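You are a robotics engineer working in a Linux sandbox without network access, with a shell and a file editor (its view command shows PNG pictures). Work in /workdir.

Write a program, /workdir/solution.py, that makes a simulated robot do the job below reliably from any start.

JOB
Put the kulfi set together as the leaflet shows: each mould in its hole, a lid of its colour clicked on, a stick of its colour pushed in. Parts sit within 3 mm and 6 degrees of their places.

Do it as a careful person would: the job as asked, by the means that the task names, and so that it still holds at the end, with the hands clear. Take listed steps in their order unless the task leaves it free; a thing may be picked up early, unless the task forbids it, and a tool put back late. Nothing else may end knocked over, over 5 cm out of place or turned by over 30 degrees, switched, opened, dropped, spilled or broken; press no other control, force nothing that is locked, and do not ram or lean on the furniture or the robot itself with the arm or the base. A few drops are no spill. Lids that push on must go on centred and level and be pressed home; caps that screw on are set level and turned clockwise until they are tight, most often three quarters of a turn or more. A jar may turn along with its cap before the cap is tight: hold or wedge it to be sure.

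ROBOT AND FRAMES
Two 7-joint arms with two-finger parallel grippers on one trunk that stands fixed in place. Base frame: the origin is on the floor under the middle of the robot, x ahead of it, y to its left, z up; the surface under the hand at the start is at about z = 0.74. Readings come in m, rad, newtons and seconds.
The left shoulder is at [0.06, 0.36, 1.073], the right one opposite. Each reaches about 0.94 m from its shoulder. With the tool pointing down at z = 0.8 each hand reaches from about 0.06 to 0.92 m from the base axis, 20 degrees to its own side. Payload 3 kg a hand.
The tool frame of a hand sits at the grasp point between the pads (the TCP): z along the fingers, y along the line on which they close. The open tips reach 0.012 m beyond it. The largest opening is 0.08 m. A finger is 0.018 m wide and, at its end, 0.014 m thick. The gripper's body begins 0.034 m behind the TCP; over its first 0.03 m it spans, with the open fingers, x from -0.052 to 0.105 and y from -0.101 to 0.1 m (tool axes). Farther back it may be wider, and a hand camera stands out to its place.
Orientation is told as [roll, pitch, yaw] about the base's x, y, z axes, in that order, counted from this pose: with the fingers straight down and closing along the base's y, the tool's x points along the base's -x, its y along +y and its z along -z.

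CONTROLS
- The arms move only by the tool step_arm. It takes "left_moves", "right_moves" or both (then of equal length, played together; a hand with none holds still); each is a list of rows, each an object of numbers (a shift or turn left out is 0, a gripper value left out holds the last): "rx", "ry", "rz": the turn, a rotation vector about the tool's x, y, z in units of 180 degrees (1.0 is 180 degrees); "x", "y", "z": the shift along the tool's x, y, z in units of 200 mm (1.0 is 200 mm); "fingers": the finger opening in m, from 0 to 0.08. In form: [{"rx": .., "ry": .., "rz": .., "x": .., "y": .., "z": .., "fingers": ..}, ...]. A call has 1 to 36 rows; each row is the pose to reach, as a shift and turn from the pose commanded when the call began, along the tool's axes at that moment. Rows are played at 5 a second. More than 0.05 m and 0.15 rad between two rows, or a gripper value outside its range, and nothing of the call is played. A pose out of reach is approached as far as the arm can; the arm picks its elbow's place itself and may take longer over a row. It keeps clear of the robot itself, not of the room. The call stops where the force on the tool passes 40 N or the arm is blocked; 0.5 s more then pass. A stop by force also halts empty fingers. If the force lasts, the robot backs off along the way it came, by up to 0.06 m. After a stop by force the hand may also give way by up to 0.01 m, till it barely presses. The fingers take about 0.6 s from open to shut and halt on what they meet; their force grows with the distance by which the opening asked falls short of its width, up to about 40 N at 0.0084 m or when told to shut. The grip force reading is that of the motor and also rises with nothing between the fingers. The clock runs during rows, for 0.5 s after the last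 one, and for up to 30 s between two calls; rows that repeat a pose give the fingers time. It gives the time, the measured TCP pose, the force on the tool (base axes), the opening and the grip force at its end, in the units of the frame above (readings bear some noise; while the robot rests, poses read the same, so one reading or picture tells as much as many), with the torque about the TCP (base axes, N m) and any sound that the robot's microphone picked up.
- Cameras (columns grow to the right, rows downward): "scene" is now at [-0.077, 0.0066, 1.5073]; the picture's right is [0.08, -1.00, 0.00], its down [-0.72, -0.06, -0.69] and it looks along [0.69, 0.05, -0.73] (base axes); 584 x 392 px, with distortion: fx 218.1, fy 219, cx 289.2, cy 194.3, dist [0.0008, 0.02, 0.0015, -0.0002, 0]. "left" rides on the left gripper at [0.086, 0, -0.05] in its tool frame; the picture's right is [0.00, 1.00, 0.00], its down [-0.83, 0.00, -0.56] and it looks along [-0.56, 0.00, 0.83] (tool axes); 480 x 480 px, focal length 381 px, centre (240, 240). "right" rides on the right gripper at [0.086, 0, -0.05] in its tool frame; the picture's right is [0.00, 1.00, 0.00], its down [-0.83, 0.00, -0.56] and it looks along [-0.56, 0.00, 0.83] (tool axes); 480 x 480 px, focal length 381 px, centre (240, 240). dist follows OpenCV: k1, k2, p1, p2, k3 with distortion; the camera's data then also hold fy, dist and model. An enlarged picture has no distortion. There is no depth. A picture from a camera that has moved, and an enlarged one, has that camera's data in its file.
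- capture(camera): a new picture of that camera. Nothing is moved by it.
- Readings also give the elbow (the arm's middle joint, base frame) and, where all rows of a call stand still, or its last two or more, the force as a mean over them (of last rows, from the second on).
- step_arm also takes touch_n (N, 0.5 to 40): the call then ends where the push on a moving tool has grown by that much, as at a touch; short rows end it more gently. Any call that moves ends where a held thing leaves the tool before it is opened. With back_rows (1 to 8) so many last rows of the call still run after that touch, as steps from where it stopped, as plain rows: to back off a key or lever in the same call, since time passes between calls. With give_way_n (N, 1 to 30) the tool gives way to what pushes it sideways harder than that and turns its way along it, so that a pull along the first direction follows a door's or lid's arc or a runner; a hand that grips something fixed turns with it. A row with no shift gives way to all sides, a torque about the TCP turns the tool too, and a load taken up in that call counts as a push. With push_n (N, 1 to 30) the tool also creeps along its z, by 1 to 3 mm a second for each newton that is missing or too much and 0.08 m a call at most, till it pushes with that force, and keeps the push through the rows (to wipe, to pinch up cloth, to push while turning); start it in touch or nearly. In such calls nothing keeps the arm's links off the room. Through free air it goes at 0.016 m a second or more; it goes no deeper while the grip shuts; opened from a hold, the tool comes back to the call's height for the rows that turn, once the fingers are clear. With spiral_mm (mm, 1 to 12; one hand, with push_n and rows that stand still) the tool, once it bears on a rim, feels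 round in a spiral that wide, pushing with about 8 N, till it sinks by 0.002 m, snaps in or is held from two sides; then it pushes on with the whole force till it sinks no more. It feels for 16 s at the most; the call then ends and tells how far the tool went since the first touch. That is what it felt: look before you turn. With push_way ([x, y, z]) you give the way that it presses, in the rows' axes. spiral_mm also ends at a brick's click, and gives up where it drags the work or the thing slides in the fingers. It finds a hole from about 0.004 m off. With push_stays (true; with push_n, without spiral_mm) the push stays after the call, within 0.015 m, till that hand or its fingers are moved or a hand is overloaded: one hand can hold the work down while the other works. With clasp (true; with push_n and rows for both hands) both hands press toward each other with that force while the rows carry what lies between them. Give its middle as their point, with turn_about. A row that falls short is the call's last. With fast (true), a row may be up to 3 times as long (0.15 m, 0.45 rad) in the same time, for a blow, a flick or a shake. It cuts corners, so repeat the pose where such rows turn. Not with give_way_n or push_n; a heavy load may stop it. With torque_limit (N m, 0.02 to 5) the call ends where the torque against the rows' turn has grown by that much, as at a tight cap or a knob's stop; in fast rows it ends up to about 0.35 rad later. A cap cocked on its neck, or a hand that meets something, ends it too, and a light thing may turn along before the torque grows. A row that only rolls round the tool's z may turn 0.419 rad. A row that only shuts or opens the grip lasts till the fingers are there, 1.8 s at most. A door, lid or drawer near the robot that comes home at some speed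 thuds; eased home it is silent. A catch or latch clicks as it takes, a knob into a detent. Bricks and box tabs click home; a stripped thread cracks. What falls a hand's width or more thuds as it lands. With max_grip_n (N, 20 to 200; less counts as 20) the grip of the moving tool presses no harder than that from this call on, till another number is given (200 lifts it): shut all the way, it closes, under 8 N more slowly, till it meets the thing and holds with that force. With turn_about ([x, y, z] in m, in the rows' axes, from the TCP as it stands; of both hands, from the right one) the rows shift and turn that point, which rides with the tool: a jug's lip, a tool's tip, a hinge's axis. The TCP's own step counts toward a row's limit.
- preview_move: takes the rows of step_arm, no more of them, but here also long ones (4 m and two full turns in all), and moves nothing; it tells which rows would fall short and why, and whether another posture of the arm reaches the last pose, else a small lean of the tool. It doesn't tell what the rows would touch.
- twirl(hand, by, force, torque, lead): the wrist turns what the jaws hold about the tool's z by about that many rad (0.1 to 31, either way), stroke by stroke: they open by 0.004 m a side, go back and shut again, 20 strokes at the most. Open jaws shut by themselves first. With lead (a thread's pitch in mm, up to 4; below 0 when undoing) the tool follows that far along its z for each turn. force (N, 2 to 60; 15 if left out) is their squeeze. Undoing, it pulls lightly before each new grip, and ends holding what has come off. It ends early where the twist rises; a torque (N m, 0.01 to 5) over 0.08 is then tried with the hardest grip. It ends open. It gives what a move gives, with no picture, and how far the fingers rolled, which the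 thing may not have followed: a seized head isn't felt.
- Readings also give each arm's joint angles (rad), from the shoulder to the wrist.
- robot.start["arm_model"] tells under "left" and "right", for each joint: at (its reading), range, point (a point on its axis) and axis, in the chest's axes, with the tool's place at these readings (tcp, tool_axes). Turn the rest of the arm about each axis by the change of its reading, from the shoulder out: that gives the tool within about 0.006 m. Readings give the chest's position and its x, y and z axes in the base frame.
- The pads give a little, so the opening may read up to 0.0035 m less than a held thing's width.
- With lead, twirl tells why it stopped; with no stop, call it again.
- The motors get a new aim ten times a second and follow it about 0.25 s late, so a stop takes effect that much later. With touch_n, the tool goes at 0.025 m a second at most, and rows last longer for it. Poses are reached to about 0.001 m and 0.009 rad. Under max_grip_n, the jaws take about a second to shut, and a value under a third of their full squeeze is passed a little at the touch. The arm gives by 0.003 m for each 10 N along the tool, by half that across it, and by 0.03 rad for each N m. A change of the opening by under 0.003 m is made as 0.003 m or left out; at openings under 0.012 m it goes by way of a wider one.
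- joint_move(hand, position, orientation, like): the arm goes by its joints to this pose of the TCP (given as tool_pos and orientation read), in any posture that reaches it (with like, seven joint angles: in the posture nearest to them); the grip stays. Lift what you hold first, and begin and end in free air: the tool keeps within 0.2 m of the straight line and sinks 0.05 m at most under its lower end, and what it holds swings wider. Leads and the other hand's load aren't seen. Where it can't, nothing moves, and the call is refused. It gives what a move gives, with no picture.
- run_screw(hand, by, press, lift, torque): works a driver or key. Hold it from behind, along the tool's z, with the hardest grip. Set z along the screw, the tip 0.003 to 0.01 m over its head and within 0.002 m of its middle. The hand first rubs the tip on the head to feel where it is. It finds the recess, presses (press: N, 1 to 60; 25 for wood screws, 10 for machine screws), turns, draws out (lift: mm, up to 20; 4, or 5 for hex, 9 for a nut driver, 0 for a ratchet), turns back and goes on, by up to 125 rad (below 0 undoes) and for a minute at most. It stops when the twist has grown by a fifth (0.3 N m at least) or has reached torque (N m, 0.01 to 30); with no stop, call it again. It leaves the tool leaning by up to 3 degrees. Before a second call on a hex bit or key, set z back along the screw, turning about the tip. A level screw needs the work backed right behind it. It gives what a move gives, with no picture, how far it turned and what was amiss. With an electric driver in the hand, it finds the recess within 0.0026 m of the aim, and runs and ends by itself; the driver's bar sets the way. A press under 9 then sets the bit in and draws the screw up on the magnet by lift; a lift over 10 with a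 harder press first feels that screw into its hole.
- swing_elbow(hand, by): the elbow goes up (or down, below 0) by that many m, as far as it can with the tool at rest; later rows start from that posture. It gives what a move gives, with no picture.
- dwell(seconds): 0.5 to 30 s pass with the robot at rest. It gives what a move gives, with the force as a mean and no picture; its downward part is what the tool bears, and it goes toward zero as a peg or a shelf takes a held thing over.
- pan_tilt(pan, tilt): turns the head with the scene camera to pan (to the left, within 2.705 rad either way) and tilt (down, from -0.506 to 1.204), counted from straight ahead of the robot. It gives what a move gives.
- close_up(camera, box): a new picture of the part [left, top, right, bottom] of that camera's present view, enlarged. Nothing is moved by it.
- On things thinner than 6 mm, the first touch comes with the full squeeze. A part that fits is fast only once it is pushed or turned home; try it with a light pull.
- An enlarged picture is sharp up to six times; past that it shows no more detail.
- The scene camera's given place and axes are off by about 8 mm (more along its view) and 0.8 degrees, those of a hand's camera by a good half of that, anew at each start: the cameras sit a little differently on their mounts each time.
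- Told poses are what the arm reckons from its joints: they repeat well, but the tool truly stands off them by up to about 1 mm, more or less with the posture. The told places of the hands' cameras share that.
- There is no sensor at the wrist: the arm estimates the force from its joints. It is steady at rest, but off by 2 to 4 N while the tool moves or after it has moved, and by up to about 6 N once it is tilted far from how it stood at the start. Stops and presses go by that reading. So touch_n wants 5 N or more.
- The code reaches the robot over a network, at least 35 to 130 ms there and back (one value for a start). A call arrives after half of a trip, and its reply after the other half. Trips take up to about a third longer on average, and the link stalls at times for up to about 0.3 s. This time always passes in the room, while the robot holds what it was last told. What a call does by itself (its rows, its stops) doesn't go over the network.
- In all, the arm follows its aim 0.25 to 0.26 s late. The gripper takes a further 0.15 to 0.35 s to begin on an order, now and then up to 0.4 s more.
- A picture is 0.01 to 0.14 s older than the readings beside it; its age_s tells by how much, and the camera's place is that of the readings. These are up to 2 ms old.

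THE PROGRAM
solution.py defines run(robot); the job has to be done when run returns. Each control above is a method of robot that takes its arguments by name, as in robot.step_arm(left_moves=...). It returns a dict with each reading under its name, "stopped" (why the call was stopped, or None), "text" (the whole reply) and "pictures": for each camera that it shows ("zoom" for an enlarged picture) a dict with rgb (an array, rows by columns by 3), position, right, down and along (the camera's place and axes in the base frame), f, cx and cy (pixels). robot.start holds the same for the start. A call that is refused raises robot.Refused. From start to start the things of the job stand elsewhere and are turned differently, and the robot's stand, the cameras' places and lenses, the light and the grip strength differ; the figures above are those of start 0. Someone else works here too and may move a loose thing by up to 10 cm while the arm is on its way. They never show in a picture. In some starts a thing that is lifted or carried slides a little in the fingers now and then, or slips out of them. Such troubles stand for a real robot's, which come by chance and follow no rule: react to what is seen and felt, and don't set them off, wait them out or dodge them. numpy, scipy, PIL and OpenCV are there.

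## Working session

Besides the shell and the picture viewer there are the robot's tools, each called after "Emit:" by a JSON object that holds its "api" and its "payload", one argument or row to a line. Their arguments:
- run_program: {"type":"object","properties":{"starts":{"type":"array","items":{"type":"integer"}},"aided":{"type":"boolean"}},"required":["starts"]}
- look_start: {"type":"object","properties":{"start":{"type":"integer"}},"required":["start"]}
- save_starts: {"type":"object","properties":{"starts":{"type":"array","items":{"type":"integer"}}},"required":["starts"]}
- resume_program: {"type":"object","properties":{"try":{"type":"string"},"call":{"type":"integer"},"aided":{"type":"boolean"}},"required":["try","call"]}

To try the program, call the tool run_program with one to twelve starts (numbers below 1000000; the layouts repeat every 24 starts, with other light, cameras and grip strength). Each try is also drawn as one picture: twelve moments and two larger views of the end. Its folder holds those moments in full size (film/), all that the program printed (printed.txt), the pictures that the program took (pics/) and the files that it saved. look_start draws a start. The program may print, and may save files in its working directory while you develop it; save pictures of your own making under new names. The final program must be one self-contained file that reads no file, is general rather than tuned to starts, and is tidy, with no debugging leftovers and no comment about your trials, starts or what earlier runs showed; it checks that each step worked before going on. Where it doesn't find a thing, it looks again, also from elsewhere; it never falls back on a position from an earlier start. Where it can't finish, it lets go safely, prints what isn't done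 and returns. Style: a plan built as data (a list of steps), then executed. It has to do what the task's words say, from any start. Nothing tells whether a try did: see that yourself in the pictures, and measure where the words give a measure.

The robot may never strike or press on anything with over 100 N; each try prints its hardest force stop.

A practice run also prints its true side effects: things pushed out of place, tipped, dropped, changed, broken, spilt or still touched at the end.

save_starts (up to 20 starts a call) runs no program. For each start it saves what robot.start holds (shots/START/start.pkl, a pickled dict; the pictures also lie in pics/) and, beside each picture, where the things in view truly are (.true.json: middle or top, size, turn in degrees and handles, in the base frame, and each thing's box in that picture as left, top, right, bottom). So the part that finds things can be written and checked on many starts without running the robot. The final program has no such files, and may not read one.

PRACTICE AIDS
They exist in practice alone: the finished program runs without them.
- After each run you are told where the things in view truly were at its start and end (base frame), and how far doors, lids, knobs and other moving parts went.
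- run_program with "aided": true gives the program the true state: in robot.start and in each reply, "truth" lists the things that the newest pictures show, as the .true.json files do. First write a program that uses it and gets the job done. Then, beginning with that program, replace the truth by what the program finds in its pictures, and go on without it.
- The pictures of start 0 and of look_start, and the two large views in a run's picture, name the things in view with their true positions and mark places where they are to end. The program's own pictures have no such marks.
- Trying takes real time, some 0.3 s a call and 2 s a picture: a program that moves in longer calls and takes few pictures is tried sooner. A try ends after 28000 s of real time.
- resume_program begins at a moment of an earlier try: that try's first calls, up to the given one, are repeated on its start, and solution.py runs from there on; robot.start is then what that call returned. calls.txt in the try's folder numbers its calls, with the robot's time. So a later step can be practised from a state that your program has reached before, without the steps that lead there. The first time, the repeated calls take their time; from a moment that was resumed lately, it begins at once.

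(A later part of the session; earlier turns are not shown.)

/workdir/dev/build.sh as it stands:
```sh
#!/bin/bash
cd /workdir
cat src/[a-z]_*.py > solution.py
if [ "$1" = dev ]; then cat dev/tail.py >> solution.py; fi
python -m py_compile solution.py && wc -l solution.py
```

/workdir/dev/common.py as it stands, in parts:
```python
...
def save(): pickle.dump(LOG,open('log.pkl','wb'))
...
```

```bash
cd /workdir; cat src/b_vision.py | tail -n +331; python -m pyflakes solution.py 2>&1 | head
```

```text
                pull[columns] += rows.T @ (offsets * weights)
            step = np.linalg.solve(matrix, pull)
        moved += step
        for thing, height, change in zip(things, pivots, step.reshape(-1, 6)):
            centre = thing.at(height) + frame @ change[:3]
            thing.axes = turn(frame @ change[3:]) @ thing.axes
            thing.foot = centre - thing.axis * height
        for camera, change in zip(cameras, step.reshape(-1, 6)[len(things):]):
            camera += change
    for thing in things:
        thing.support = support(thing, views)
    return things


def support(thing, views, within=0.0012):
    """The share of the thing's outline that lies on edges of its colour."""
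    hits, shown = 0, 0
    for view in views:
        points, _, offsets, found = find_edges(thing, view, within)
        if len(points):
            limit = np.maximum(2.4, within * view.f / view.local(points)[:, 2])
            hits += np.sum(found & (np.abs(offsets) < limit))
            shown += len(points)
    return hits / (shown + 10)


def snugness(thing, views):
    """Like the support, but an edge counts the more, the closer it lies and the more it crosses the axis."""
    hits, shown = 0, 0
    for view in views:
        _, normals, offsets, found = find_edges(thing, view, 0.001)
        weights = 1 + 5 * (normals @ unit(view.project(thing.middle) - view.project(thing.foot) + 1e-9)) ** 2
        hits += np.sum(weights * found / (1 + offsets ** 2))
        shown += weights.sum()
    return hits / (shown + 20)


def resting(thing):
    """The slack of a thing at rest: standing on the table or in the rack, or else fallen."""
    if thing.kind == "stand":
        return [0.02, 0.02, 0, 0, 0, 0.2]
    if not thing.level:
        return [0.02, 0.02, 0.0005, 0.02, 0.02, 0.3]
    return [0.02, 0.02, 0, 0.03, 0.03, 0] if thing.kind == "stick" else [0.02, 0.02, 0, 0, 0, 0]


def close_by(thing):
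    """The same in a close picture, where its size tells how far off it is better than the arm does."""
    return np.maximum(resting(thing), [0, 0, 0.002, 0, 0, 0])


# ---------------------------------------------------------------- finding things

# Discs (radius, height) well inside each part.
CORES = {"mould": [(0.012, 0.030), (0.015, 0.055), (0.018, 0.078)],
         "lid": [(0.021, 0.002), (0.022, 0.010)],
         "stick": [(0.004, 0.063), (0.004, 0.075), (0.004, 0.087)]}


def grid_point(row, column, z):
    return np.array([WORK_AREA[0] + row * GRID, WORK_AREA[2] + column * GRID, z])


def disc(radius):
    reach = round(radius / GRID)
    kernel = np.hypot(*np.mgrid[-reach:reach + 1, -reach:reach + 1]) <= reach + 0.3
    return np.float32(kernel / kernel.sum())


def peaks(score, count, least):
    score = score.copy()
    for _ in range(count):
        row, column = np.unravel_index(score.argmax(), score.shape)
        if score[row, column] < least:
            return
        yield row, column
        cv2.circle(score, (int(column), int(row)), round(0.03 / GRID), 0, -1)


def best_places(views, images, z, masks, step):
    """Where a flat pattern at height z lies: (score, yaw, place), best first.

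    `masks` gives the pattern's bright region and its darker ones, from its own coordinates.
    """
    total, count = 0, 0
    for view, image in zip(views, images):
        flat = view.from_above(np.where(view.masked, -1, image).astype(np.float32), z, -1)[::2, ::2]
        total, count = total + flat.clip(0), count + (flat >= 0)
    mosaic = np.float32(total / (count + 0.05))
    cells = np.moveaxis(np.mgrid[-42:43, -42:43], 0, -1) * 2 * GRID
    options = []
    for yaw in np.radians(np.arange(0, 180, step)):
        bright, *darker = [cv2.filter2D(mosaic, -1, np.float32(mask / mask.sum()))
                           for mask in masks(cells @ turn(UP * yaw)[:2, :2])]
        score = np.prod([(bright - level).clip(0) for level in darker], axis=0)
        row, column = np.unravel_index(score.argmax(), score.shape)
        options.append((score.max(), yaw, grid_point(2 * row, 2 * column, TABLE)))
    return sorted(options, key=lambda option: -option[0])


def find_stand(views):
    """The white plate with six holes."""
    def masks(local):
        edge = (np.abs(local) - STAND_HALF).max(-1)
        hole = np.linalg.norm(local[:, :, None] - HOLES, axis=-1).min(-1) - HOLE_RADIUS
        return (edge < -0.003) & (hole > 0.003), hole < -0.003, (edge > 0.004) & (edge < 0.018)

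    whites = [np.minimum(view.rgb.min(-1), 1.8) for view in views]
    stands = [Thing("stand", "white", foot, turn(UP * yaw))
              for _, yaw, foot in best_places(views, whites, TABLE + HEIGHT["stand"], masks, 6)[:3]]
    return max(fit(stands, views, resting, (0.010, 0.006, 0.003, 0.0015)), key=lambda s: s.support)


def find_rack(views):
    """The wooden block that the sticks come in."""
    def masks(local):
        edge = (np.abs(local) - RACK_HALF).max(-1)
        return edge < 0, (edge > 0.002) & (edge < 0.016)

    woods = [view.labels == LABEL["wood"] for view in views]
    score, yaw, foot = best_places(views, woods, TABLE + HEIGHT["rack"], masks, 2)[0]
    return Thing("rack", "wood", foot, turn(UP * yaw), score)


def find_spots(views, things):
    """Places where a part may be put down: among the things, or beside them and well inside the grey top."""
    bare = 0
    for view in views:
        rgb = cv2.GaussianBlur(view.rgb, (0, 0), 2)
        grey = (np.ptp(rgb, axis=-1) < 0.08 * rgb.mean(-1)) & (np.abs(rgb.mean(-1) - 1) < 0.3)
        bare = bare + view.from_above(np.float32(~view.masked * (2 * grey - 1)), TABLE, 0)
    contours = cv2.findContours(np.uint8(bare > 0), cv2.RETR_EXTERNAL, cv2.CHAIN_APPROX_SIMPLE)[0]
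    columns, rows = max(contours, key=cv2.contourArea)[:, 0].T
    feet = np.array([thing.foot for thing in things])
    corners = np.array([grid_point(*cell, TABLE) for cell in zip(rows, columns)])
    spots = np.array([(x, y, TABLE) for x in np.arange(feet[:, 0].min(), WORK_AREA[1], 0.02)
                      for y in np.arange(*WORK_AREA[2:], 0.02)])
    hulls = [cv2.convexHull(np.float32(points[:, :2])) for points in (feet, corners)]
    among, on_top = np.array([[cv2.pointPolygonTest(hull, (x, y), True) for x, y, _ in spots] for hull in hulls])
    return spots[(among > -0.01) | ((among > -0.25) & (on_top > 0.08))]


def read_leaflet(view):
    """The leaflet's "from above" panel: its colours, row by row from the top left, and its pose."""
    discs = []
    for colour in COLOURS:
        mask = cv2.morphologyEx(np.uint8(view.labels == LABEL[colour]), cv2.MORPH_CLOSE, np.ones((3, 3)))
        for contour in cv2.findContours(mask, cv2.RETR_EXTERNAL, cv2.CHAIN_APPROX_NONE)[0]:
            area = cv2.contourArea(contour)
            if area > 60 and len(contour) > 5:
                centre, (short, long), _ = cv2.fitEllipse(contour)
                if abs(area - np.pi / 4 * short * long) < 0.05 * area and long < 2 * short:
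                    discs.append((colour, np.array(centre), area))
    lattice = np.array([[i, j, 0.0] for j in (0.5, -0.5) for i in (-1, 0, 1)]) * LEAFLET_PITCH
    for _, middle, area in discs:
        six = [d for d in discs if np.linalg.norm(d[1] - middle) < 2.7 * area ** 0.5 and 0.6 < d[2] / area < 1.6]
        if sorted(d[0] for d in six) != sorted(COLOURS):
            continue
        spots = view.on_plane(np.array([d[1] for d in six]), TABLE + LEAFLET_PANEL_Z)
        spots -= spots.mean(0)
        right = np.linalg.svd(spots)[2][0]
        right *= -np.sign(right[1])
        far_first = np.argsort(-spots @ np.cross(UP, right))
        order = [k for row in far_first.reshape(2, 3) for k in sorted(row, key=lambda k: spots[k] @ right)]
        pixels = np.array([six[k][1] for k in order])
        heights = TABLE + LEAFLET_PANEL_Z + lattice[:, 1] * np.cos(LEAFLET_LEAN)
        spots = np.array([view.on_plane(pixel, z)[0] for pixel, z in zip(pixels, heights)])
        right = unit(lattice[:, 0] @ spots)
        up = UP * np.cos(LEAFLET_LEAN) + np.cross(UP, right) * np.sin(LEAFLET_LEAN)
        panel = Thing("leaflet", "white", spots.mean(0), np.array([right, up, np.cross(right, up)]).T)
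        if np.abs(panel.to_base(lattice) - spots).max() < 0.15 * LEAFLET_PITCH:
            return [six[k][0] for k in order], panel
    return None


def paint_maps(views, known):
    """The pictures' labels, unseen where the hand or a known thing is in the way."""
    maps = []
    for view in views:
        labels = np.where(view.masked, UNSEEN, view.labels).astype(np.uint8)
        for thing in known:
            cover = cv2.dilate(np.uint8(view.covered(*pieces(thing))), np.ones((7, 7))) > 0
            own = thing.kind == "leaflet" or labels == LABEL.get(thing.colour, GREY)
            labels[cover & own] = UNSEEN
        maps.append(labels)
    return maps


def votes(views, maps, colour, discs):
    """How far the pictures agree, at each place of the table, on discs (radius, z) of this colour."""
    counts = np.zeros(2, object)
    for radius, z in discs:
        flats = np.array([view.from_above(labels, z, UNSEEN) for view, labels in zip(views, maps)])
        for k, label in enumerate((LABEL[colour], GREY)):
            counts[k] += cv2.filter2D(np.float32((flats == label).sum(0)), -1, disc(radius)) / len(discs)
    return counts[0] / (counts[0] + 2 * counts[1] + 1)


def find_upright(key, views, maps):
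    """The likeliest pose of a part that stands on the table or in the rack."""
    kind, colour = key
    z = TABLE + LOOSE_FOOT[kind]
    score = votes(views, maps, colour, [(radius, z + height) for radius, height in CORES[kind]])
    guesses = [Thing(kind, colour, grid_point(row, column, z), sunk=HEIGHT["rack"] * (kind == "stick"))
               for row, column in peaks(score, 3, 0.2)]
    return max(fit(guesses, views, resting), key=lambda guess: guess.support) if guesses else None


def find_paint(colour, views, maps):
    """Points where the pictures agree on something of this colour, the likeliest first."""
    levels = TABLE + np.arange(0.006, 0.12, 0.008)
    scores = np.array([votes(views, maps, colour, [(0.004, z)]) for z in levels])
    blurred = np.array([cv2.GaussianBlur(score, (0, 0), 3) for score in scores])
    return [grid_point(row, column, levels[blurred[:, row, column].argmax()])
            for row, column in peaks(blurred.max(0), 3, 0.12)]


def find_fallen(key, point, views, maps):
    """The pose, however it is turned, in which a part near the point best covers its paint."""
    part = Thing(*key, point)
    sights = []
    for view, labels in zip(views, maps):
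        near = view.covered(point + np.array(list(itertools.product((-0.06, 0.06), repeat=3))))
        paint = (labels == LABEL[part.colour]) & near
        if paint.sum() > 40:
            worth = np.select([paint, labels == GREY, view.labels == LABEL[part.colour]], [1, -1, 0], -0.25)
            sights.append((view, 4 * worth[::2, ::2] / paint.sum()))
    if len(sights) < 2:
        return None
    clouds = [np.vstack([circle(*c, 16) for c in piece]) for piece in SHAPES[part.kind]]

    def cover(guess):
        placed = [guess.to_base(cloud) for cloud in clouds]
        total = 0
        for view, worth in sights:
            mask = np.zeros(worth.shape, np.uint8)
            for cloud in placed:
                flat = np.clip(view.project(cloud), -999, 999)
                cv2.fillConvexPoly(mask, cv2.convexHull(np.int32(8 * flat)), 1, shift=4)
            total += worth[mask > 0].sum()
        return total / len(sights) - 100 * max(0, TABLE - 0.003 - np.vstack(placed)[:, 2].min())

    def climbed(guess, steps):
        best = cover(guess)
        for step in steps:
            for _ in range(6):
                start = guess
                for change in np.vstack([np.eye(5), -np.eye(5)]) * step:
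                    other = part.posed(guess.middle + change[:3], unit(guess.axes @ np.r_[30 * change[3:], 1]))
                    score = cover(other)
                    if score > best:
                        guess, best = other, score
                if guess is start:
                    break
        return guess

    axes = [heading(yaw) * np.sin(lean) + UP * np.cos(lean) for lean in np.linspace(0, np.pi, 5)
            for yaw in np.linspace(0, 2 * np.pi, round(1 + 9 * np.sin(lean)), endpoint=False)]
    rough = sorted((climbed(part.posed(point, axis), (0.010, 0.005)) for axis in axes), key=cover)
    guesses = [climbed(guess, (0.003, 0.002, 0.001)) for guess in rough[-5:]]
    if part.kind == "lid":   # its plate looks the same from both sides, and it mostly lies flat on the table
        flat = [leaning(key, spot, lean) for spot in (point, guesses[-1].middle) for lean in (0, np.pi)]
        guesses += [replace(lid, foot=lid.at(LID_PLATE), axes=swing(UP, -lid.axis)) for lid in guesses]
        guesses += fit(flat, views, resting, (0.016, 0.010, 0.006, 0.003))
    guesses = fit(guesses, views, [0.004, 0.004, 0.004, 0.15, 0.15, 0.15], (0.004, 0.003, 0.0015, 0.001))
    return max(guesses, key=lambda guess: guess.support + 0.5 * cover(guess))


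def stray_paint(view, point):
    """Whether a picture shows, close to the point, a part's colour where no such part is known."""
    labels = paint_maps([view], view.scene)[0]
    near = view.covered(np.r_[point[:2], TABLE] + np.vstack([circle(0.09, 0.0), circle(0.06, 0.03)]))
    stray = near & np.isin(labels, [LABEL[colour] for colour in COLOURS])
    width = max(5, round(0.008 * view.f / view.local(point)[2]))
    return cv2.erode(np.uint8(stray), np.ones((width, width)), borderValue=0).any()
python3.13: No module named pyflakes
```

```bash
cd /workdir; dev/build.sh; rm -rf dev/src_v12; cp -r src dev/src_v12; cp solution.py dev/solution_v12.py; grep -n "pickle\|open(\|_log\|truth\|CHAOS" solution.py; tail -8 solution.py
```

```text
2029 solution.py


def run(robot):
    job = Job(robot)
    remaining = carry_out(job, [Step("find the set and read the leaflet", Job.learn_table)])
    remaining = remaining or carry_out(job, make_plan(job.colours))
    remaining += carry_out(job, [Step("let go and take the hands away", Job.withdraw)])
    print("Not done: " + "; ".join(step.text for step in remaining) if remaining else "The kulfi set is put together.")
```

Emit:
{"api": "run_program", "payload": {
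  "starts": [200,201,202,203,204,205,206,207,208,209,210,211]
}}

```text
start 200: the program ran to its end; ended at 830 s after 480 calls; force stops 0; side effects: none; picture: runs/054_start200/film.png
truly, at the start (base frame, m): kulfi stand middle [0.778, 0.086, 0.765], turned 54.0 degrees; red mould middle [0.772, 0.362, 0.78], turned -24.0 degrees; red stick middle [0.501, 0.101, 0.791], turned -91.0 degrees; yellow mould middle [0.515, 0.434, 0.78], turned 86.0 degrees; yellow stick middle [0.502, 0.236, 0.791], turned -91.0 degrees; green mould middle [0.67, 0.511, 0.78], turned 70.0 degrees; green stick middle [0.5, 0.056, 0.791], turned -91.0 degrees; blue mould middle [0.579, 0.069, 0.78], turned -36.0 degrees; blue stick middle [0.501, 0.146, 0.791], turned -91.0 degrees; pink mould middle [0.779, 0.279, 0.78], turned -140.0 degrees; pink stick middle [0.5, 0.011, 0.791], turned -91.0 degrees; purple mould middle [0.635, 0.281, 0.78], turned -83.0 degrees; purple stick middle [0.502, 0.191, 0.791], turned -91.0 degrees; red lid middle [0.639, -0.183, 0.749], turned -93.0 degrees; yellow lid middle [0.849, -0.1, 0.749], turned 51.0 degrees; green lid middle [0.764, -0.244, 0.749], turned -145.0 degrees
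truly, at the end (base frame, m): kulfi stand middle [0.687, 0.055, 0.765], turned 94.0 degrees; red mould middle [0.718, 0.128, 0.788], turned -46.0 degrees; red stick middle [0.718, 0.127, 0.826], turned -69.0 degrees; yellow mould middle [0.723, 0.057, 0.788], turned 56.0 degrees; yellow stick middle [0.723, 0.057, 0.826], turned -101.0 degrees; green mould middle [0.727, -0.012, 0.788], turned -22.0 degrees; green stick middle [0.728, -0.012, 0.826], turned -80.0 degrees; blue mould middle [0.647, 0.122, 0.788], turned -65.0 degrees; blue stick middle [0.648, 0.122, 0.826], turned -91.0 degrees; pink mould middle [0.652, 0.052, 0.788], turned -140.0 degrees; pink stick middle [0.653, 0.051, 0.826], turned -80.0 degrees; purple mould middle [0.657, -0.017, 0.788], turned -82.0 degrees; purple stick middle [0.658, -0.017, 0.826], turned -101.0 degrees; red lid middle [0.718, 0.128, 0.829], turned -83.0 degrees; yellow lid middle [0.723, 0.057, 0.829], turned 123.0 degrees; green lid middle [0.727, -0.012, 0.829], turned -145.0 degrees
fit the green mould: the green mould is not where it was
The kulfi set is put together.

start 201: the program ran to its end; ended at 721 s after 436 calls; force stops 0; side effects: none; picture: runs/054_start201/film.png
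truly, at the start (base frame, m): kulfi stand middle [0.69, 0.075, 0.765], turned 91.0 degrees; red mould middle [0.689, 0.261, 0.78], turned 158.0 degrees; red stick middle [0.507, 0.067, 0.791], turned -89.0 degrees; yellow mould middle [0.527, 0.28, 0.78], turned -5.0 degrees; yellow stick middle [0.505, 0.202, 0.791], turned -89.0 degrees; green mould middle [0.837, 0.458, 0.78], turned 169.0 degrees; green stick middle [0.508, 0.022, 0.791], turned -89.0 degrees; blue mould middle [0.622, 0.425, 0.78], turned 15.0 degrees; blue stick middle [0.506, 0.112, 0.791], turned -89.0 degrees; pink mould middle [0.787, 0.261, 0.78], turned -52.0 degrees; pink stick middle [0.509, -0.023, 0.791], turned -89.0 degrees; purple mould middle [0.483, 0.49, 0.78], turned 20.0 degrees; purple stick middle [0.505, 0.157, 0.791], turned -89.0 degrees; red lid middle [0.798, -0.292, 0.749], turned 72.0 degrees; yellow lid middle [0.612, -0.131, 0.749], turned 73.0 degrees; green lid middle [0.776, -0.094, 0.749], turned 147.0 degrees
truly, at the end (base frame, m): kulfi stand middle [0.646, 0.044, 0.765], turned 91.0 degrees; red mould middle [0.68, 0.115, 0.788], turned 121.0 degrees; red stick middle [0.68, 0.115, 0.826], turned -78.0 degrees; yellow mould middle [0.681, 0.044, 0.788], turned -25.0 degrees; yellow stick middle [0.682, 0.044, 0.826], turned -99.0 degrees; green mould middle [0.683, -0.026, 0.788], turned 118.0 degrees; green stick middle [0.683, -0.026, 0.826], turned -89.0 degrees; blue mould middle [0.609, 0.112, 0.788], turned 5.0 degrees; blue stick middle [0.609, 0.112, 0.826], turned -88.0 degrees; pink mould middle [0.611, 0.043, 0.788], turned -52.0 degrees; pink stick middle [0.612, 0.042, 0.826], turned -108.0 degrees; purple mould middle [0.613, -0.028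, 0.788], turned 0.0 degrees; purple stick middle [0.614, -0.028, 0.826], turned -98.0 degrees; red lid middle [0.68, 0.115, 0.829], turned 69.0 degrees; yellow lid middle [0.681, 0.044, 0.829], turned 34.0 degrees; green lid middle [0.683, -0.026, 0.829], turned -173.0 degrees
The kulfi set is put together.

start 202: the program ran to its end; ended at 873 s after 506 calls; force stops 0; side effects: none; picture: runs/054_start202/film.png
truly, at the start (base frame, m): kulfi stand middle [0.726, 0.086, 0.765], turned -11.0 degrees; red mould middle [0.628, 0.444, 0.78], turned 178.0 degrees; red stick middle [0.499, 0.083, 0.791], turned -93.0 degrees; yellow mould middle [0.589, 0.364, 0.78], turned 114.0 degrees; yellow stick middle [0.507, 0.218, 0.791], turned -93.0 degrees; green mould middle [0.773, 0.231, 0.78], turned -126.0 degrees; green stick middle [0.497, 0.038, 0.791], turned -93.0 degrees; blue mould middle [0.68, 0.281, 0.78], turned -150.0 degrees; blue stick middle [0.502, 0.128, 0.791], turned -93.0 degrees; pink mould middle [0.773, 0.34, 0.78], turned -173.0 degrees; pink stick middle [0.494, -0.006, 0.791], turned -93.0 degrees; purple mould middle [0.497, 0.369, 0.78], turned 74.0 degrees; purple stick middle [0.505, 0.173, 0.791], turned -93.0 degrees; red lid middle [0.704, -0.144, 0.749], turned -1.0 degrees; yellow lid middle [0.554, -0.313, 0.749], turned 135.0 degrees; green lid middle [0.618, -0.135, 0.749], turned -128.0 degrees
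truly, at the end (base frame, m): kulfi stand middle [0.666, 0.026, 0.765], turned -21.0 degrees; red mould middle [0.613, 0.083, 0.788], turned 148.0 degrees; red stick middle [0.613, 0.083, 0.826], turned -83.0 degrees; yellow mould middle [0.678, 0.059, 0.788], turned 82.0 degrees; yellow stick middle [0.678, 0.058, 0.826], turned -104.0 degrees; green mould middle [0.745, 0.035, 0.788], turned -136.0 degrees; green stick middle [0.745, 0.034, 0.826], turned -84.0 degrees; blue mould middle [0.588, 0.019, 0.788], turned -169.0 degrees; blue stick middle [0.588, 0.018, 0.826], turned -105.0 degrees; pink mould middle [0.654, -0.007, 0.788], turned 166.0 degrees; pink stick middle [0.655, -0.006, 0.826], turned -92.0 degrees; purple mould middle [0.719, -0.032, 0.788], turned 36.0 degrees; purple stick middle [0.719, -0.033, 0.826], turned -104.0 degrees; red lid middle [0.613, 0.083, 0.829], turned 58.0 degrees; yellow lid middle [0.678, 0.059, 0.829], turned -159.0 degrees; green lid middle [0.745, 0.035, 0.829], turned -128.0 degrees
fit the purple lid: the purple lid is not where it was
The kulfi set is put together.

start 203: the program ran to its end; ended at 1092 s after 618 calls; force stops 0; side effects: none; picture: runs/054_start203/film.png
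truly, at the start (base frame, m): kulfi stand middle [0.803, -0.052, 0.765], turned 24.0 degrees; red mould middle [0.636, 0.276, 0.78], turned -92.0 degrees; red stick middle [0.605, 0.049, 0.791], turned -87.0 degrees; yellow mould middle [0.72, 0.212, 0.78], turned -124.0 degrees; yellow stick middle [0.598, 0.184, 0.791], turned -87.0 degrees; green mould middle [0.913, 0.354, 0.78], turned 117.0 degrees; green stick middle [0.608, 0.004, 0.791], turned -87.0 degrees; blue mould middle [0.717, 0.314, 0.78], turned -88.0 degrees; blue stick middle [0.603, 0.094, 0.791], turned -87.0 degrees; pink mould middle [0.688, 0.128, 0.78], turned -130.0 degrees; pink stick middle [0.61, -0.041, 0.791], turned -87.0 degrees; purple mould middle [0.807, 0.219, 0.78], turned 32.0 degrees; purple stick middle [0.601, 0.139, 0.791], turned -87.0 degrees; red lid middle [0.606, -0.397, 0.749], turned 50.0 degrees; yellow lid middle [0.692, -0.375, 0.749], turned 50.0 degrees; green lid middle [0.899, 0.103, 0.749], turned 79.0 degrees
truly, at the end (base frame, m): kulfi stand middle [0.728, -0.02, 0.765], turned 93.0 degrees; red mould middle [0.759, 0.052, 0.788], turned -122.0 degrees; red stick middle [0.759, 0.051, 0.826], turned -97.0 degrees; yellow mould middle [0.763, -0.018, 0.788], turned -141.0 degrees; yellow stick middle [0.763, -0.018, 0.826], turned -107.0 degrees; green mould middle [0.767, -0.087, 0.788], turned 64.0 degrees; green stick middle [0.767, -0.087, 0.826], turned -97.0 degrees; blue mould middle [0.688, 0.048, 0.788], turned -92.0 degrees; blue stick middle [0.688, 0.047, 0.826], turned -87.0 degrees; pink mould middle [0.693, -0.022, 0.788], turned -160.0 degrees; pink stick middle [0.693, -0.023, 0.826], turned -87.0 degrees; purple mould middle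 [0.697, -0.091, 0.788], turned 59.0 degrees; purple stick middle [0.696, -0.09, 0.826], turned -107.0 degrees; red lid middle [0.759, 0.052, 0.829], turned 64.0 degrees; yellow lid middle [0.763, -0.018, 0.829], turned 65.0 degrees; green lid middle [0.767, -0.087, 0.829], turned 66.0 degrees
draw the stand into reach: the green lid had to be pushed
fit the pink lid: the pink lid slipped out of the fingers
The kulfi set is put together.

start 204: the program ran to its end; ended at 836 s after 478 calls; force stops 0; side effects: none; picture: runs/054_start204/film.png
truly, at the start (base frame, m): kulfi stand middle [0.784, 0.088, 0.765], turned -78.0 degrees; red mould middle [0.795, 0.295, 0.78], turned 37.0 degrees; red stick middle [0.509, 0.142, 0.791], turned -83.0 degrees; yellow mould middle [0.52, 0.356, 0.78], turned 19.0 degrees; yellow stick middle [0.492, 0.276, 0.791], turned -83.0 degrees; green mould middle [0.684, 0.356, 0.78], turned 111.0 degrees; green stick middle [0.514, 0.097, 0.791], turned -83.0 degrees; blue mould middle [0.656, 0.457, 0.78], turned -139.0 degrees; blue stick middle [0.503, 0.186, 0.791], turned -83.0 degrees; pink mould middle [0.628, 0.237, 0.78], turned 13.0 degrees; pink stick middle [0.52, 0.053, 0.791], turned -83.0 degrees; purple mould middle [0.766, 0.492, 0.78], turned 66.0 degrees; purple stick middle [0.497, 0.231, 0.791], turned -83.0 degrees; red lid middle [0.639, -0.154, 0.749], turned -111.0 degrees; yellow lid middle [0.551, -0.284, 0.749], turned 6.0 degrees; green lid middle [0.548, -0.15, 0.749], turned 151.0 degrees
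truly, at the end (base frame, m): kulfi stand middle [0.695, -0.017, 0.765], turned -108.0 degrees; red mould middle [0.75, 0.038, 0.788], turned 17.0 degrees; red stick middle [0.751, 0.038, 0.826], turned -82.0 degrees; yellow mould middle [0.729, -0.028, 0.788], turned -31.0 degrees; yellow stick middle [0.729, -0.028, 0.826], turned -105.0 degrees; green mould middle [0.706, -0.094, 0.788], turned 119.0 degrees; green stick middle [0.706, -0.094, 0.826], turned -103.0 degrees; blue mould middle [0.684, 0.061, 0.788], turned -171.0 degrees; blue stick middle [0.685, 0.061, 0.826], turned -83.0 degrees; pink mould middle [0.662, -0.006, 0.788], turned 5.0 degrees; pink stick middle [0.662, -0.007, 0.826], turned -83.0 degrees; purple mould middle [0.64, -0.072, 0.788], turned 27.0 degrees; purple stick middle [0.641, -0.072, 0.826], turned -102.0 degrees; red lid middle [0.75, 0.038, 0.829], turned -163.0 degrees; yellow lid middle [0.729, -0.028, 0.829], turned 66.0 degrees; green lid middle [0.706, -0.094, 0.829], turned 106.0 degrees
The kulfi set is put together.

start 205: the program ran to its end; ended at 900 s after 515 calls; force stops 0; side effects: none; picture: runs/054_start205/film.png
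truly, at the start (base frame, m): kulfi stand middle [0.779, 0.213, 0.765], turned 73.0 degrees; red mould middle [0.685, 0.027, 0.78], turned 102.0 degrees; red stick middle [0.525, -0.02, 0.791], turned -96.0 degrees; yellow mould middle [0.633, -0.085, 0.78], turned -124.0 degrees; yellow stick middle [0.539, 0.114, 0.791], turned -96.0 degrees; green mould middle [0.523, 0.468, 0.78], turned 119.0 degrees; green stick middle [0.521, -0.065, 0.791], turned -96.0 degrees; blue mould middle [0.592, 0.394, 0.78], turned -5.0 degrees; blue stick middle [0.53, 0.025, 0.791], turned -96.0 degrees; pink mould middle [0.593, 0.301, 0.78], turned 49.0 degrees; pink stick middle [0.516, -0.11, 0.791], turned -96.0 degrees; purple mould middle [0.749, 0.41, 0.78], turned -74.0 degrees; purple stick middle [0.534, 0.069, 0.791], turned -96.0 degrees; red lid middle [0.677, -0.387, 0.749], turned -154.0 degrees; yellow lid middle [0.895, -0.19, 0.749], turned -133.0 degrees; green lid middle [0.757, -0.206, 0.749], turned -17.0 degrees
truly, at the end (base frame, m): kulfi stand middle [0.659, 0.063, 0.765], turned 93.0 degrees; red mould middle [0.691, 0.134, 0.788], turned 80.0 degrees; red stick middle [0.691, 0.135, 0.826], turned -45.0 degrees; yellow mould middle [0.694, 0.064, 0.788], turned -111.0 degrees; yellow stick middle [0.694, 0.064, 0.826], turned -97.0 degrees; green mould middle [0.698, -0.005, 0.788], turned 80.0 degrees; green stick middle [0.698, -0.005, 0.826], turned -106.0 degrees; blue mould middle [0.62, 0.132, 0.788], turned -16.0 degrees; blue stick middle [0.62, 0.132, 0.826], turned -45.0 degrees; pink mould middle [0.624, 0.061, 0.788], turned 53.0 degrees; pink stick middle [0.624, 0.062, 0.826], turned -85.0 degrees; purple mould middle [0.628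, -0.009, 0.788], turned -164.0 degrees; purple stick middle [0.627, -0.009, 0.826], turned -107.0 degrees; red lid middle [0.691, 0.134, 0.829], turned -144.0 degrees; yellow lid middle [0.694, 0.064, 0.829], turned 169.0 degrees; green lid middle [0.698, -0.005, 0.829], turned -26.0 degrees
fit the yellow mould: the yellow mould is not where it was
The kulfi set is put together.

start 206: the program ran to its end; ended at 761 s after 433 calls; force stops 0; side effects: none; picture: runs/054_start206/film.png
truly, at the start (base frame, m): kulfi stand middle [0.705, 0.05, 0.765], turned -90.0 degrees; red mould middle [0.82, 0.167, 0.78], turned -20.0 degrees; red stick middle [0.526, 0.024, 0.791], turned -92.0 degrees; yellow mould middle [0.787, 0.324, 0.78], turned -120.0 degrees; yellow stick middle [0.532, 0.159, 0.791], turned -92.0 degrees; green mould middle [0.671, 0.203, 0.78], turned -22.0 degrees; green stick middle [0.525, -0.021, 0.791], turned -92.0 degrees; blue mould middle [0.529, 0.414, 0.78], turned 73.0 degrees; blue stick middle [0.528, 0.069, 0.791], turned -92.0 degrees; pink mould middle [0.559, 0.281, 0.78], turned 23.0 degrees; pink stick middle [0.523, -0.066, 0.791], turned -92.0 degrees; purple mould middle [0.636, 0.378, 0.78], turned 140.0 degrees; purple stick middle [0.53, 0.114, 0.791], turned -92.0 degrees; red lid middle [0.529, -0.389, 0.749], turned 129.0 degrees; yellow lid middle [0.483, -0.181, 0.749], turned 93.0 degrees; green lid middle [0.636, -0.295, 0.749], turned -84.0 degrees
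truly, at the end (base frame, m): kulfi stand middle [0.675, 0.036, 0.765], turned -70.0 degrees; red mould middle [0.684, 0.113, 0.788], turned -39.0 degrees; red stick middle [0.685, 0.113, 0.826], turned -81.0 degrees; yellow mould middle [0.708, 0.048, 0.788], turned -143.0 degrees; yellow stick middle [0.708, 0.048, 0.826], turned -93.0 degrees; green mould middle [0.732, -0.018, 0.788], turned -32.0 degrees; green stick middle [0.732, -0.019, 0.826], turned -102.0 degrees; blue mould middle [0.618, 0.089, 0.788], turned 4.0 degrees; blue stick middle [0.618, 0.089, 0.826], turned -82.0 degrees; pink mould middle [0.641, 0.023, 0.788], turned -35.0 degrees; pink stick middle [0.641, 0.024, 0.826], turned -91.0 degrees; purple mould middle [0.665, -0.043, 0.788], turned 73.0 degrees; purple stick middle [0.665, -0.042, 0.826], turned -103.0 degrees; red lid middle [0.684, 0.113, 0.829], turned 159.0 degrees; yellow lid middle [0.708, 0.048, 0.829], turned 90.0 degrees; green lid middle [0.732, -0.018, 0.829], turned -64.0 degrees
The kulfi set is put together.

start 207: the program ran to its end; ended at 801 s after 472 calls; force stops 0; side effects: none; picture: runs/054_start207/film.png
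truly, at the start (base frame, m): kulfi stand middle [0.761, 0.035, 0.765], turned 175.0 degrees; red mould middle [0.664, 0.288, 0.78], turned 179.0 degrees; red stick middle [0.553, 0.121, 0.791], turned -83.0 degrees; yellow mould middle [0.667, 0.488, 0.78], turned -114.0 degrees; yellow stick middle [0.538, 0.255, 0.791], turned -83.0 degrees; green mould middle [0.87, 0.513, 0.78], turned -95.0 degrees; green stick middle [0.558, 0.076, 0.791], turned -83.0 degrees; blue mould middle [0.751, 0.574, 0.78], turned -180.0 degrees; blue stick middle [0.548, 0.166, 0.791], turned -83.0 degrees; pink mould middle [0.735, 0.303, 0.78], turned -156.0 degrees; pink stick middle [0.564, 0.032, 0.791], turned -83.0 degrees; purple mould middle [0.862, 0.273, 0.78], turned -49.0 degrees; purple stick middle [0.543, 0.21, 0.791], turned -83.0 degrees; red lid middle [0.803, -0.393, 0.749], turned -128.0 degrees; yellow lid middle [0.628, -0.146, 0.749], turned 98.0 degrees; green lid middle [0.838, -0.252, 0.749], turned 27.0 degrees
truly, at the end (base frame, m): kulfi stand middle [0.685, -0.001, 0.765], turned -105.0 degrees; red mould middle [0.737, 0.057, 0.788], turned 151.0 degrees; red stick middle [0.737, 0.057, 0.826], turned -83.0 degrees; yellow mould middle [0.718, -0.01, 0.788], turned -162.0 degrees; yellow stick middle [0.719, -0.01, 0.826], turned -104.0 degrees; green mould middle [0.701, -0.078, 0.788], turned 175.0 degrees; green stick middle [0.701, -0.078, 0.826], turned -93.0 degrees; blue mould middle [0.669, 0.076, 0.788], turned 146.0 degrees; blue stick middle [0.67, 0.076, 0.826], turned -82.0 degrees; pink mould middle [0.651, 0.007, 0.788], turned -173.0 degrees; pink stick middle [0.651, 0.006, 0.826], turned -84.0 degrees; purple mould middle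 [0.632, -0.06, 0.788], turned -76.0 degrees; purple stick middle [0.632, -0.06, 0.826], turned -104.0 degrees; red lid middle [0.737, 0.057, 0.829], turned -136.0 degrees; yellow lid middle [0.718, -0.01, 0.829], turned 69.0 degrees; green lid middle [0.701, -0.078, 0.829], turned 56.0 degrees
draw the stand into reach: the white stand is not where it was
The kulfi set is put together.

start 208: the program ran to its end; ended at 804 s after 467 calls; force stops 0; side effects: none; picture: runs/054_start208/film.png
truly, at the start (base frame, m): kulfi stand middle [0.805, 0.171, 0.765], turned -14.0 degrees; red mould middle [0.518, 0.199, 0.78], turned 55.0 degrees; red stick middle [0.602, 0.075, 0.791], turned -90.0 degrees; yellow mould middle [0.753, 0.448, 0.78], turned 176.0 degrees; yellow stick middle [0.601, 0.21, 0.791], turned -90.0 degrees; green mould middle [0.831, 0.359, 0.78], turned -44.0 degrees; green stick middle [0.602, 0.03, 0.791], turned -90.0 degrees; blue mould middle [0.623, 0.41, 0.78], turned 25.0 degrees; blue stick middle [0.602, 0.12, 0.791], turned -90.0 degrees; pink mould middle [0.938, 0.469, 0.78], turned 137.0 degrees; pink stick middle [0.602, -0.015, 0.791], turned -90.0 degrees; purple mould middle [0.727, 0.625, 0.78], turned -72.0 degrees; purple stick middle [0.601, 0.165, 0.791], turned -90.0 degrees; red lid middle [0.872, -0.263, 0.749], turned 156.0 degrees; yellow lid middle [0.639, -0.215, 0.749], turned 164.0 degrees; green lid middle [0.743, -0.02, 0.749], turned 50.0 degrees
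truly, at the end (base frame, m): kulfi stand middle [0.73, 0.022, 0.765], turned -83.0 degrees; red mould middle [0.756, 0.095, 0.788], turned 35.0 degrees; red stick middle [0.756, 0.095, 0.826], turned -90.0 degrees; yellow mould middle [0.765, 0.026, 0.788], turned 146.0 degrees; yellow stick middle [0.766, 0.026, 0.826], turned -80.0 degrees; green mould middle [0.773, -0.044, 0.788], turned -67.0 degrees; green stick middle [0.773, -0.044, 0.826], turned -110.0 degrees; blue mould middle [0.687, 0.087, 0.788], turned 26.0 degrees; blue stick middle [0.688, 0.087, 0.826], turned -90.0 degrees; pink mould middle [0.695, 0.018, 0.788], turned 98.0 degrees; pink stick middle [0.696, 0.018, 0.826], turned -79.0 degrees; purple mould middle [0.702, -0.051, 0.788], turned -92.0 degrees; purple stick middle [0.702, -0.052, 0.826], turned -109.0 degrees; red lid middle [0.756, 0.095, 0.829], turned -174.0 degrees; yellow lid middle [0.765, 0.026, 0.829], turned 153.0 degrees; green lid middle [0.773, -0.044, 0.829], turned 45.0 degrees
The kulfi set is put together.

start 209: the program ran to its end; ended at 806 s after 460 calls; force stops 0; side effects: none; picture: runs/054_start209/film.png
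truly, at the start (base frame, m): kulfi stand middle [0.773, 0.044, 0.765], turned -117.0 degrees; red mould middle [0.717, 0.449, 0.78], turned -32.0 degrees; red stick middle [0.488, -0.055, 0.791], turned -88.0 degrees; yellow mould middle [0.563, 0.299, 0.78], turned -24.0 degrees; yellow stick middle [0.484, 0.08, 0.791], turned -88.0 degrees; green mould middle [0.585, 0.092, 0.78], turned -16.0 degrees; green stick middle [0.49, -0.1, 0.791], turned -88.0 degrees; blue mould middle [0.644, 0.262, 0.78], turned -120.0 degrees; blue stick middle [0.487, -0.01, 0.791], turned -88.0 degrees; pink mould middle [0.815, 0.356, 0.78], turned 159.0 degrees; pink stick middle [0.491, -0.145, 0.791], turned -88.0 degrees; purple mould middle [0.686, 0.347, 0.78], turned 81.0 degrees; purple stick middle [0.485, 0.035, 0.791], turned -88.0 degrees; red lid middle [0.522, -0.348, 0.749], turned -169.0 degrees; yellow lid middle [0.831, -0.396, 0.749], turned -81.0 degrees; green lid middle [0.579, -0.045, 0.749], turned -108.0 degrees
truly, at the end (base frame, m): kulfi stand middle [0.699, -0.001, 0.765], turned -98.0 degrees; red mould middle [0.744, 0.065, 0.788], turned -67.0 degrees; red stick middle [0.744, 0.065, 0.826], turned -68.0 degrees; yellow mould middle [0.734, -0.006, 0.788], turned -45.0 degrees; yellow stick middle [0.734, -0.006, 0.826], turned -79.0 degrees; green mould middle [0.724, -0.074, 0.788], turned -15.0 degrees; green stick middle [0.724, -0.074, 0.826], turned -98.0 degrees; blue mould middle [0.673, 0.073, 0.788], turned -132.0 degrees; blue stick middle [0.673, 0.073, 0.826], turned -68.0 degrees; pink mould middle [0.664, 0.004, 0.788], turned 150.0 degrees; pink stick middle [0.664, 0.005, 0.826], turned -77.0 degrees; purple mould middle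 [0.655, -0.066, 0.788], turned 73.0 degrees; purple stick middle [0.656, -0.066, 0.826], turned -108.0 degrees; red lid middle [0.744, 0.065, 0.829], turned 176.0 degrees; yellow lid middle [0.734, -0.006, 0.829], turned -81.0 degrees; green lid middle [0.724, -0.074, 0.829], turned 23.0 degrees
The kulfi set is put together.

start 210: the program ran to its end; ended at 728 s after 429 calls; force stops 0; side effects: none; picture: runs/054_start210/film.png
truly, at the start (base frame, m): kulfi stand middle [0.721, 0.14, 0.765], turned -95.0 degrees; red mould middle [0.591, 0.409, 0.78], turned 84.0 degrees; red stick middle [0.539, 0.07, 0.791], turned -89.0 degrees; yellow mould middle [0.791, 0.31, 0.78], turned -120.0 degrees; yellow stick middle [0.536, 0.205, 0.791], turned -89.0 degrees; green mould middle [0.709, 0.369, 0.78], turned -24.0 degrees; green stick middle [0.54, 0.025, 0.791], turned -89.0 degrees; blue mould middle [0.785, 0.458, 0.78], turned 29.0 degrees; blue stick middle [0.538, 0.115, 0.791], turned -89.0 degrees; pink mould middle [0.658, 0.499, 0.78], turned -173.0 degrees; pink stick middle [0.541, -0.02, 0.791], turned -89.0 degrees; purple mould middle [0.564, 0.287, 0.78], turned -136.0 degrees; purple stick middle [0.537, 0.16, 0.791], turned -89.0 degrees; red lid middle [0.636, -0.113, 0.749], turned 14.0 degrees; yellow lid middle [0.554, -0.119, 0.749], turned 89.0 degrees; green lid middle [0.777, -0.059, 0.749], turned -24.0 degrees
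truly, at the end (base frame, m): kulfi stand middle [0.662, 0.067, 0.765], turned -84.0 degrees; red mould middle [0.69, 0.14, 0.788], turned 65.0 degrees; red stick middle [0.69, 0.139, 0.826], turned -69.0 degrees; yellow mould middle [0.696, 0.069, 0.788], turned -141.0 degrees; yellow stick middle [0.696, 0.069, 0.826], turned -98.0 degrees; green mould middle [0.703, 0.001, 0.788], turned -55.0 degrees; green stick middle [0.703, 0.001, 0.826], turned -79.0 degrees; blue mould middle [0.621, 0.133, 0.788], turned 18.0 degrees; blue stick middle [0.621, 0.133, 0.826], turned -89.0 degrees; pink mould middle [0.627, 0.063, 0.788], turned 168.0 degrees; pink stick middle [0.627, 0.064, 0.826], turned -59.0 degrees; purple mould middle [0.634, -0.007, 0.788], turned -133.0 degrees; purple stick middle [0.634, -0.007, 0.826], turned -99.0 degrees; red lid middle [0.69, 0.14, 0.829], turned 4.0 degrees; yellow lid middle [0.696, 0.069, 0.829], turned 79.0 degrees; green lid middle [0.703, 0.001, 0.829], turned -64.0 degrees
The kulfi set is put together.

start 211: the program ran to its end; ended at 794 s after 470 calls; force stops 0; side effects: none; picture: runs/054_start211/film.png
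truly, at the start (base frame, m): kulfi stand middle [0.727, 0.094, 0.765], turned -115.0 degrees; red mould middle [0.49, 0.263, 0.78], turned -127.0 degrees; red stick middle [0.515, 0.029, 0.791], turned -94.0 degrees; yellow mould middle [0.645, 0.314, 0.78], turned -116.0 degrees; yellow stick middle [0.525, 0.164, 0.791], turned -94.0 degrees; green mould middle [0.575, 0.388, 0.78], turned 124.0 degrees; green stick middle [0.512, -0.015, 0.791], turned -94.0 degrees; blue mould middle [0.722, 0.401, 0.78], turned -58.0 degrees; blue stick middle [0.519, 0.074, 0.791], turned -94.0 degrees; pink mould middle [0.569, 0.305, 0.78], turned 30.0 degrees; pink stick middle [0.508, -0.06, 0.791], turned -94.0 degrees; purple mould middle [0.794, 0.356, 0.78], turned 67.0 degrees; purple stick middle [0.522, 0.119, 0.791], turned -94.0 degrees; red lid middle [0.629, -0.238, 0.749], turned -69.0 degrees; yellow lid middle [0.849, -0.415, 0.749], turned 116.0 degrees; green lid middle [0.711, -0.386, 0.749], turned 36.0 degrees
truly, at the end (base frame, m): kulfi stand middle [0.653, 0.033, 0.765], turned -104.0 degrees; red mould middle [0.704, 0.092, 0.788], turned -110.0 degrees; red stick middle [0.704, 0.092, 0.826], turned -84.0 degrees; yellow mould middle [0.687, 0.024, 0.788], turned -72.0 degrees; yellow stick middle [0.687, 0.024, 0.826], turned -95.0 degrees; green mould middle [0.669, -0.044, 0.788], turned 38.0 degrees; green stick middle [0.669, -0.044, 0.826], turned -94.0 degrees; blue mould middle [0.637, 0.109, 0.788], turned -40.0 degrees; blue stick middle [0.638, 0.109, 0.826], turned -95.0 degrees; pink mould middle [0.619, 0.042, 0.788], turned 53.0 degrees; pink stick middle [0.62, 0.042, 0.826], turned -94.0 degrees; purple mould middle [0.603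, -0.026, 0.788], turned 42.0 degrees; purple stick middle [0.603, -0.025, 0.826], turned -105.0 degrees; red lid middle [0.704, 0.092, 0.829], turned -95.0 degrees; yellow lid middle [0.687, 0.024, 0.829], turned 143.0 degrees; green lid middle [0.669, -0.044, 0.829], turned 26.0 degrees
fit the green mould: the green mould is not where it was
The kulfi set is put together.
```

```bash
cd /workdir; cat > dev/ends.py <<'EOF'
# montage of the last close picture(s) of each run with a prefix
import sys,glob,numpy as np
from PIL import Image,ImageDraw
runs=sorted(glob.glob(f'/workdir/runs/{sys.argv[1]}_start*'))
W=400; im=Image.new('RGB',(W*4,W*((len(runs)+3)//4)))
for k,r in enumerate(runs):
    p=sorted(glob.glob(r+'/pics/*.png')+glob.glob(r+'/pics/*.jpg'))[-int(sys.argv[2])]
    t=Image.open(p).convert('RGB').resize((W,W)); ImageDraw.Draw(t).text((4,4),r.split('/')[-1],fill='yellow')
    im.paste(t,(k%4*W,k//4*W))
im.save('/workdir/pics/ends.png')
EOF
python dev/ends.py 054 3; ls runs/054_start200/pics | tail -4
```

```text
526_left.json
526_left.png
528_left.json
528_left.png
```

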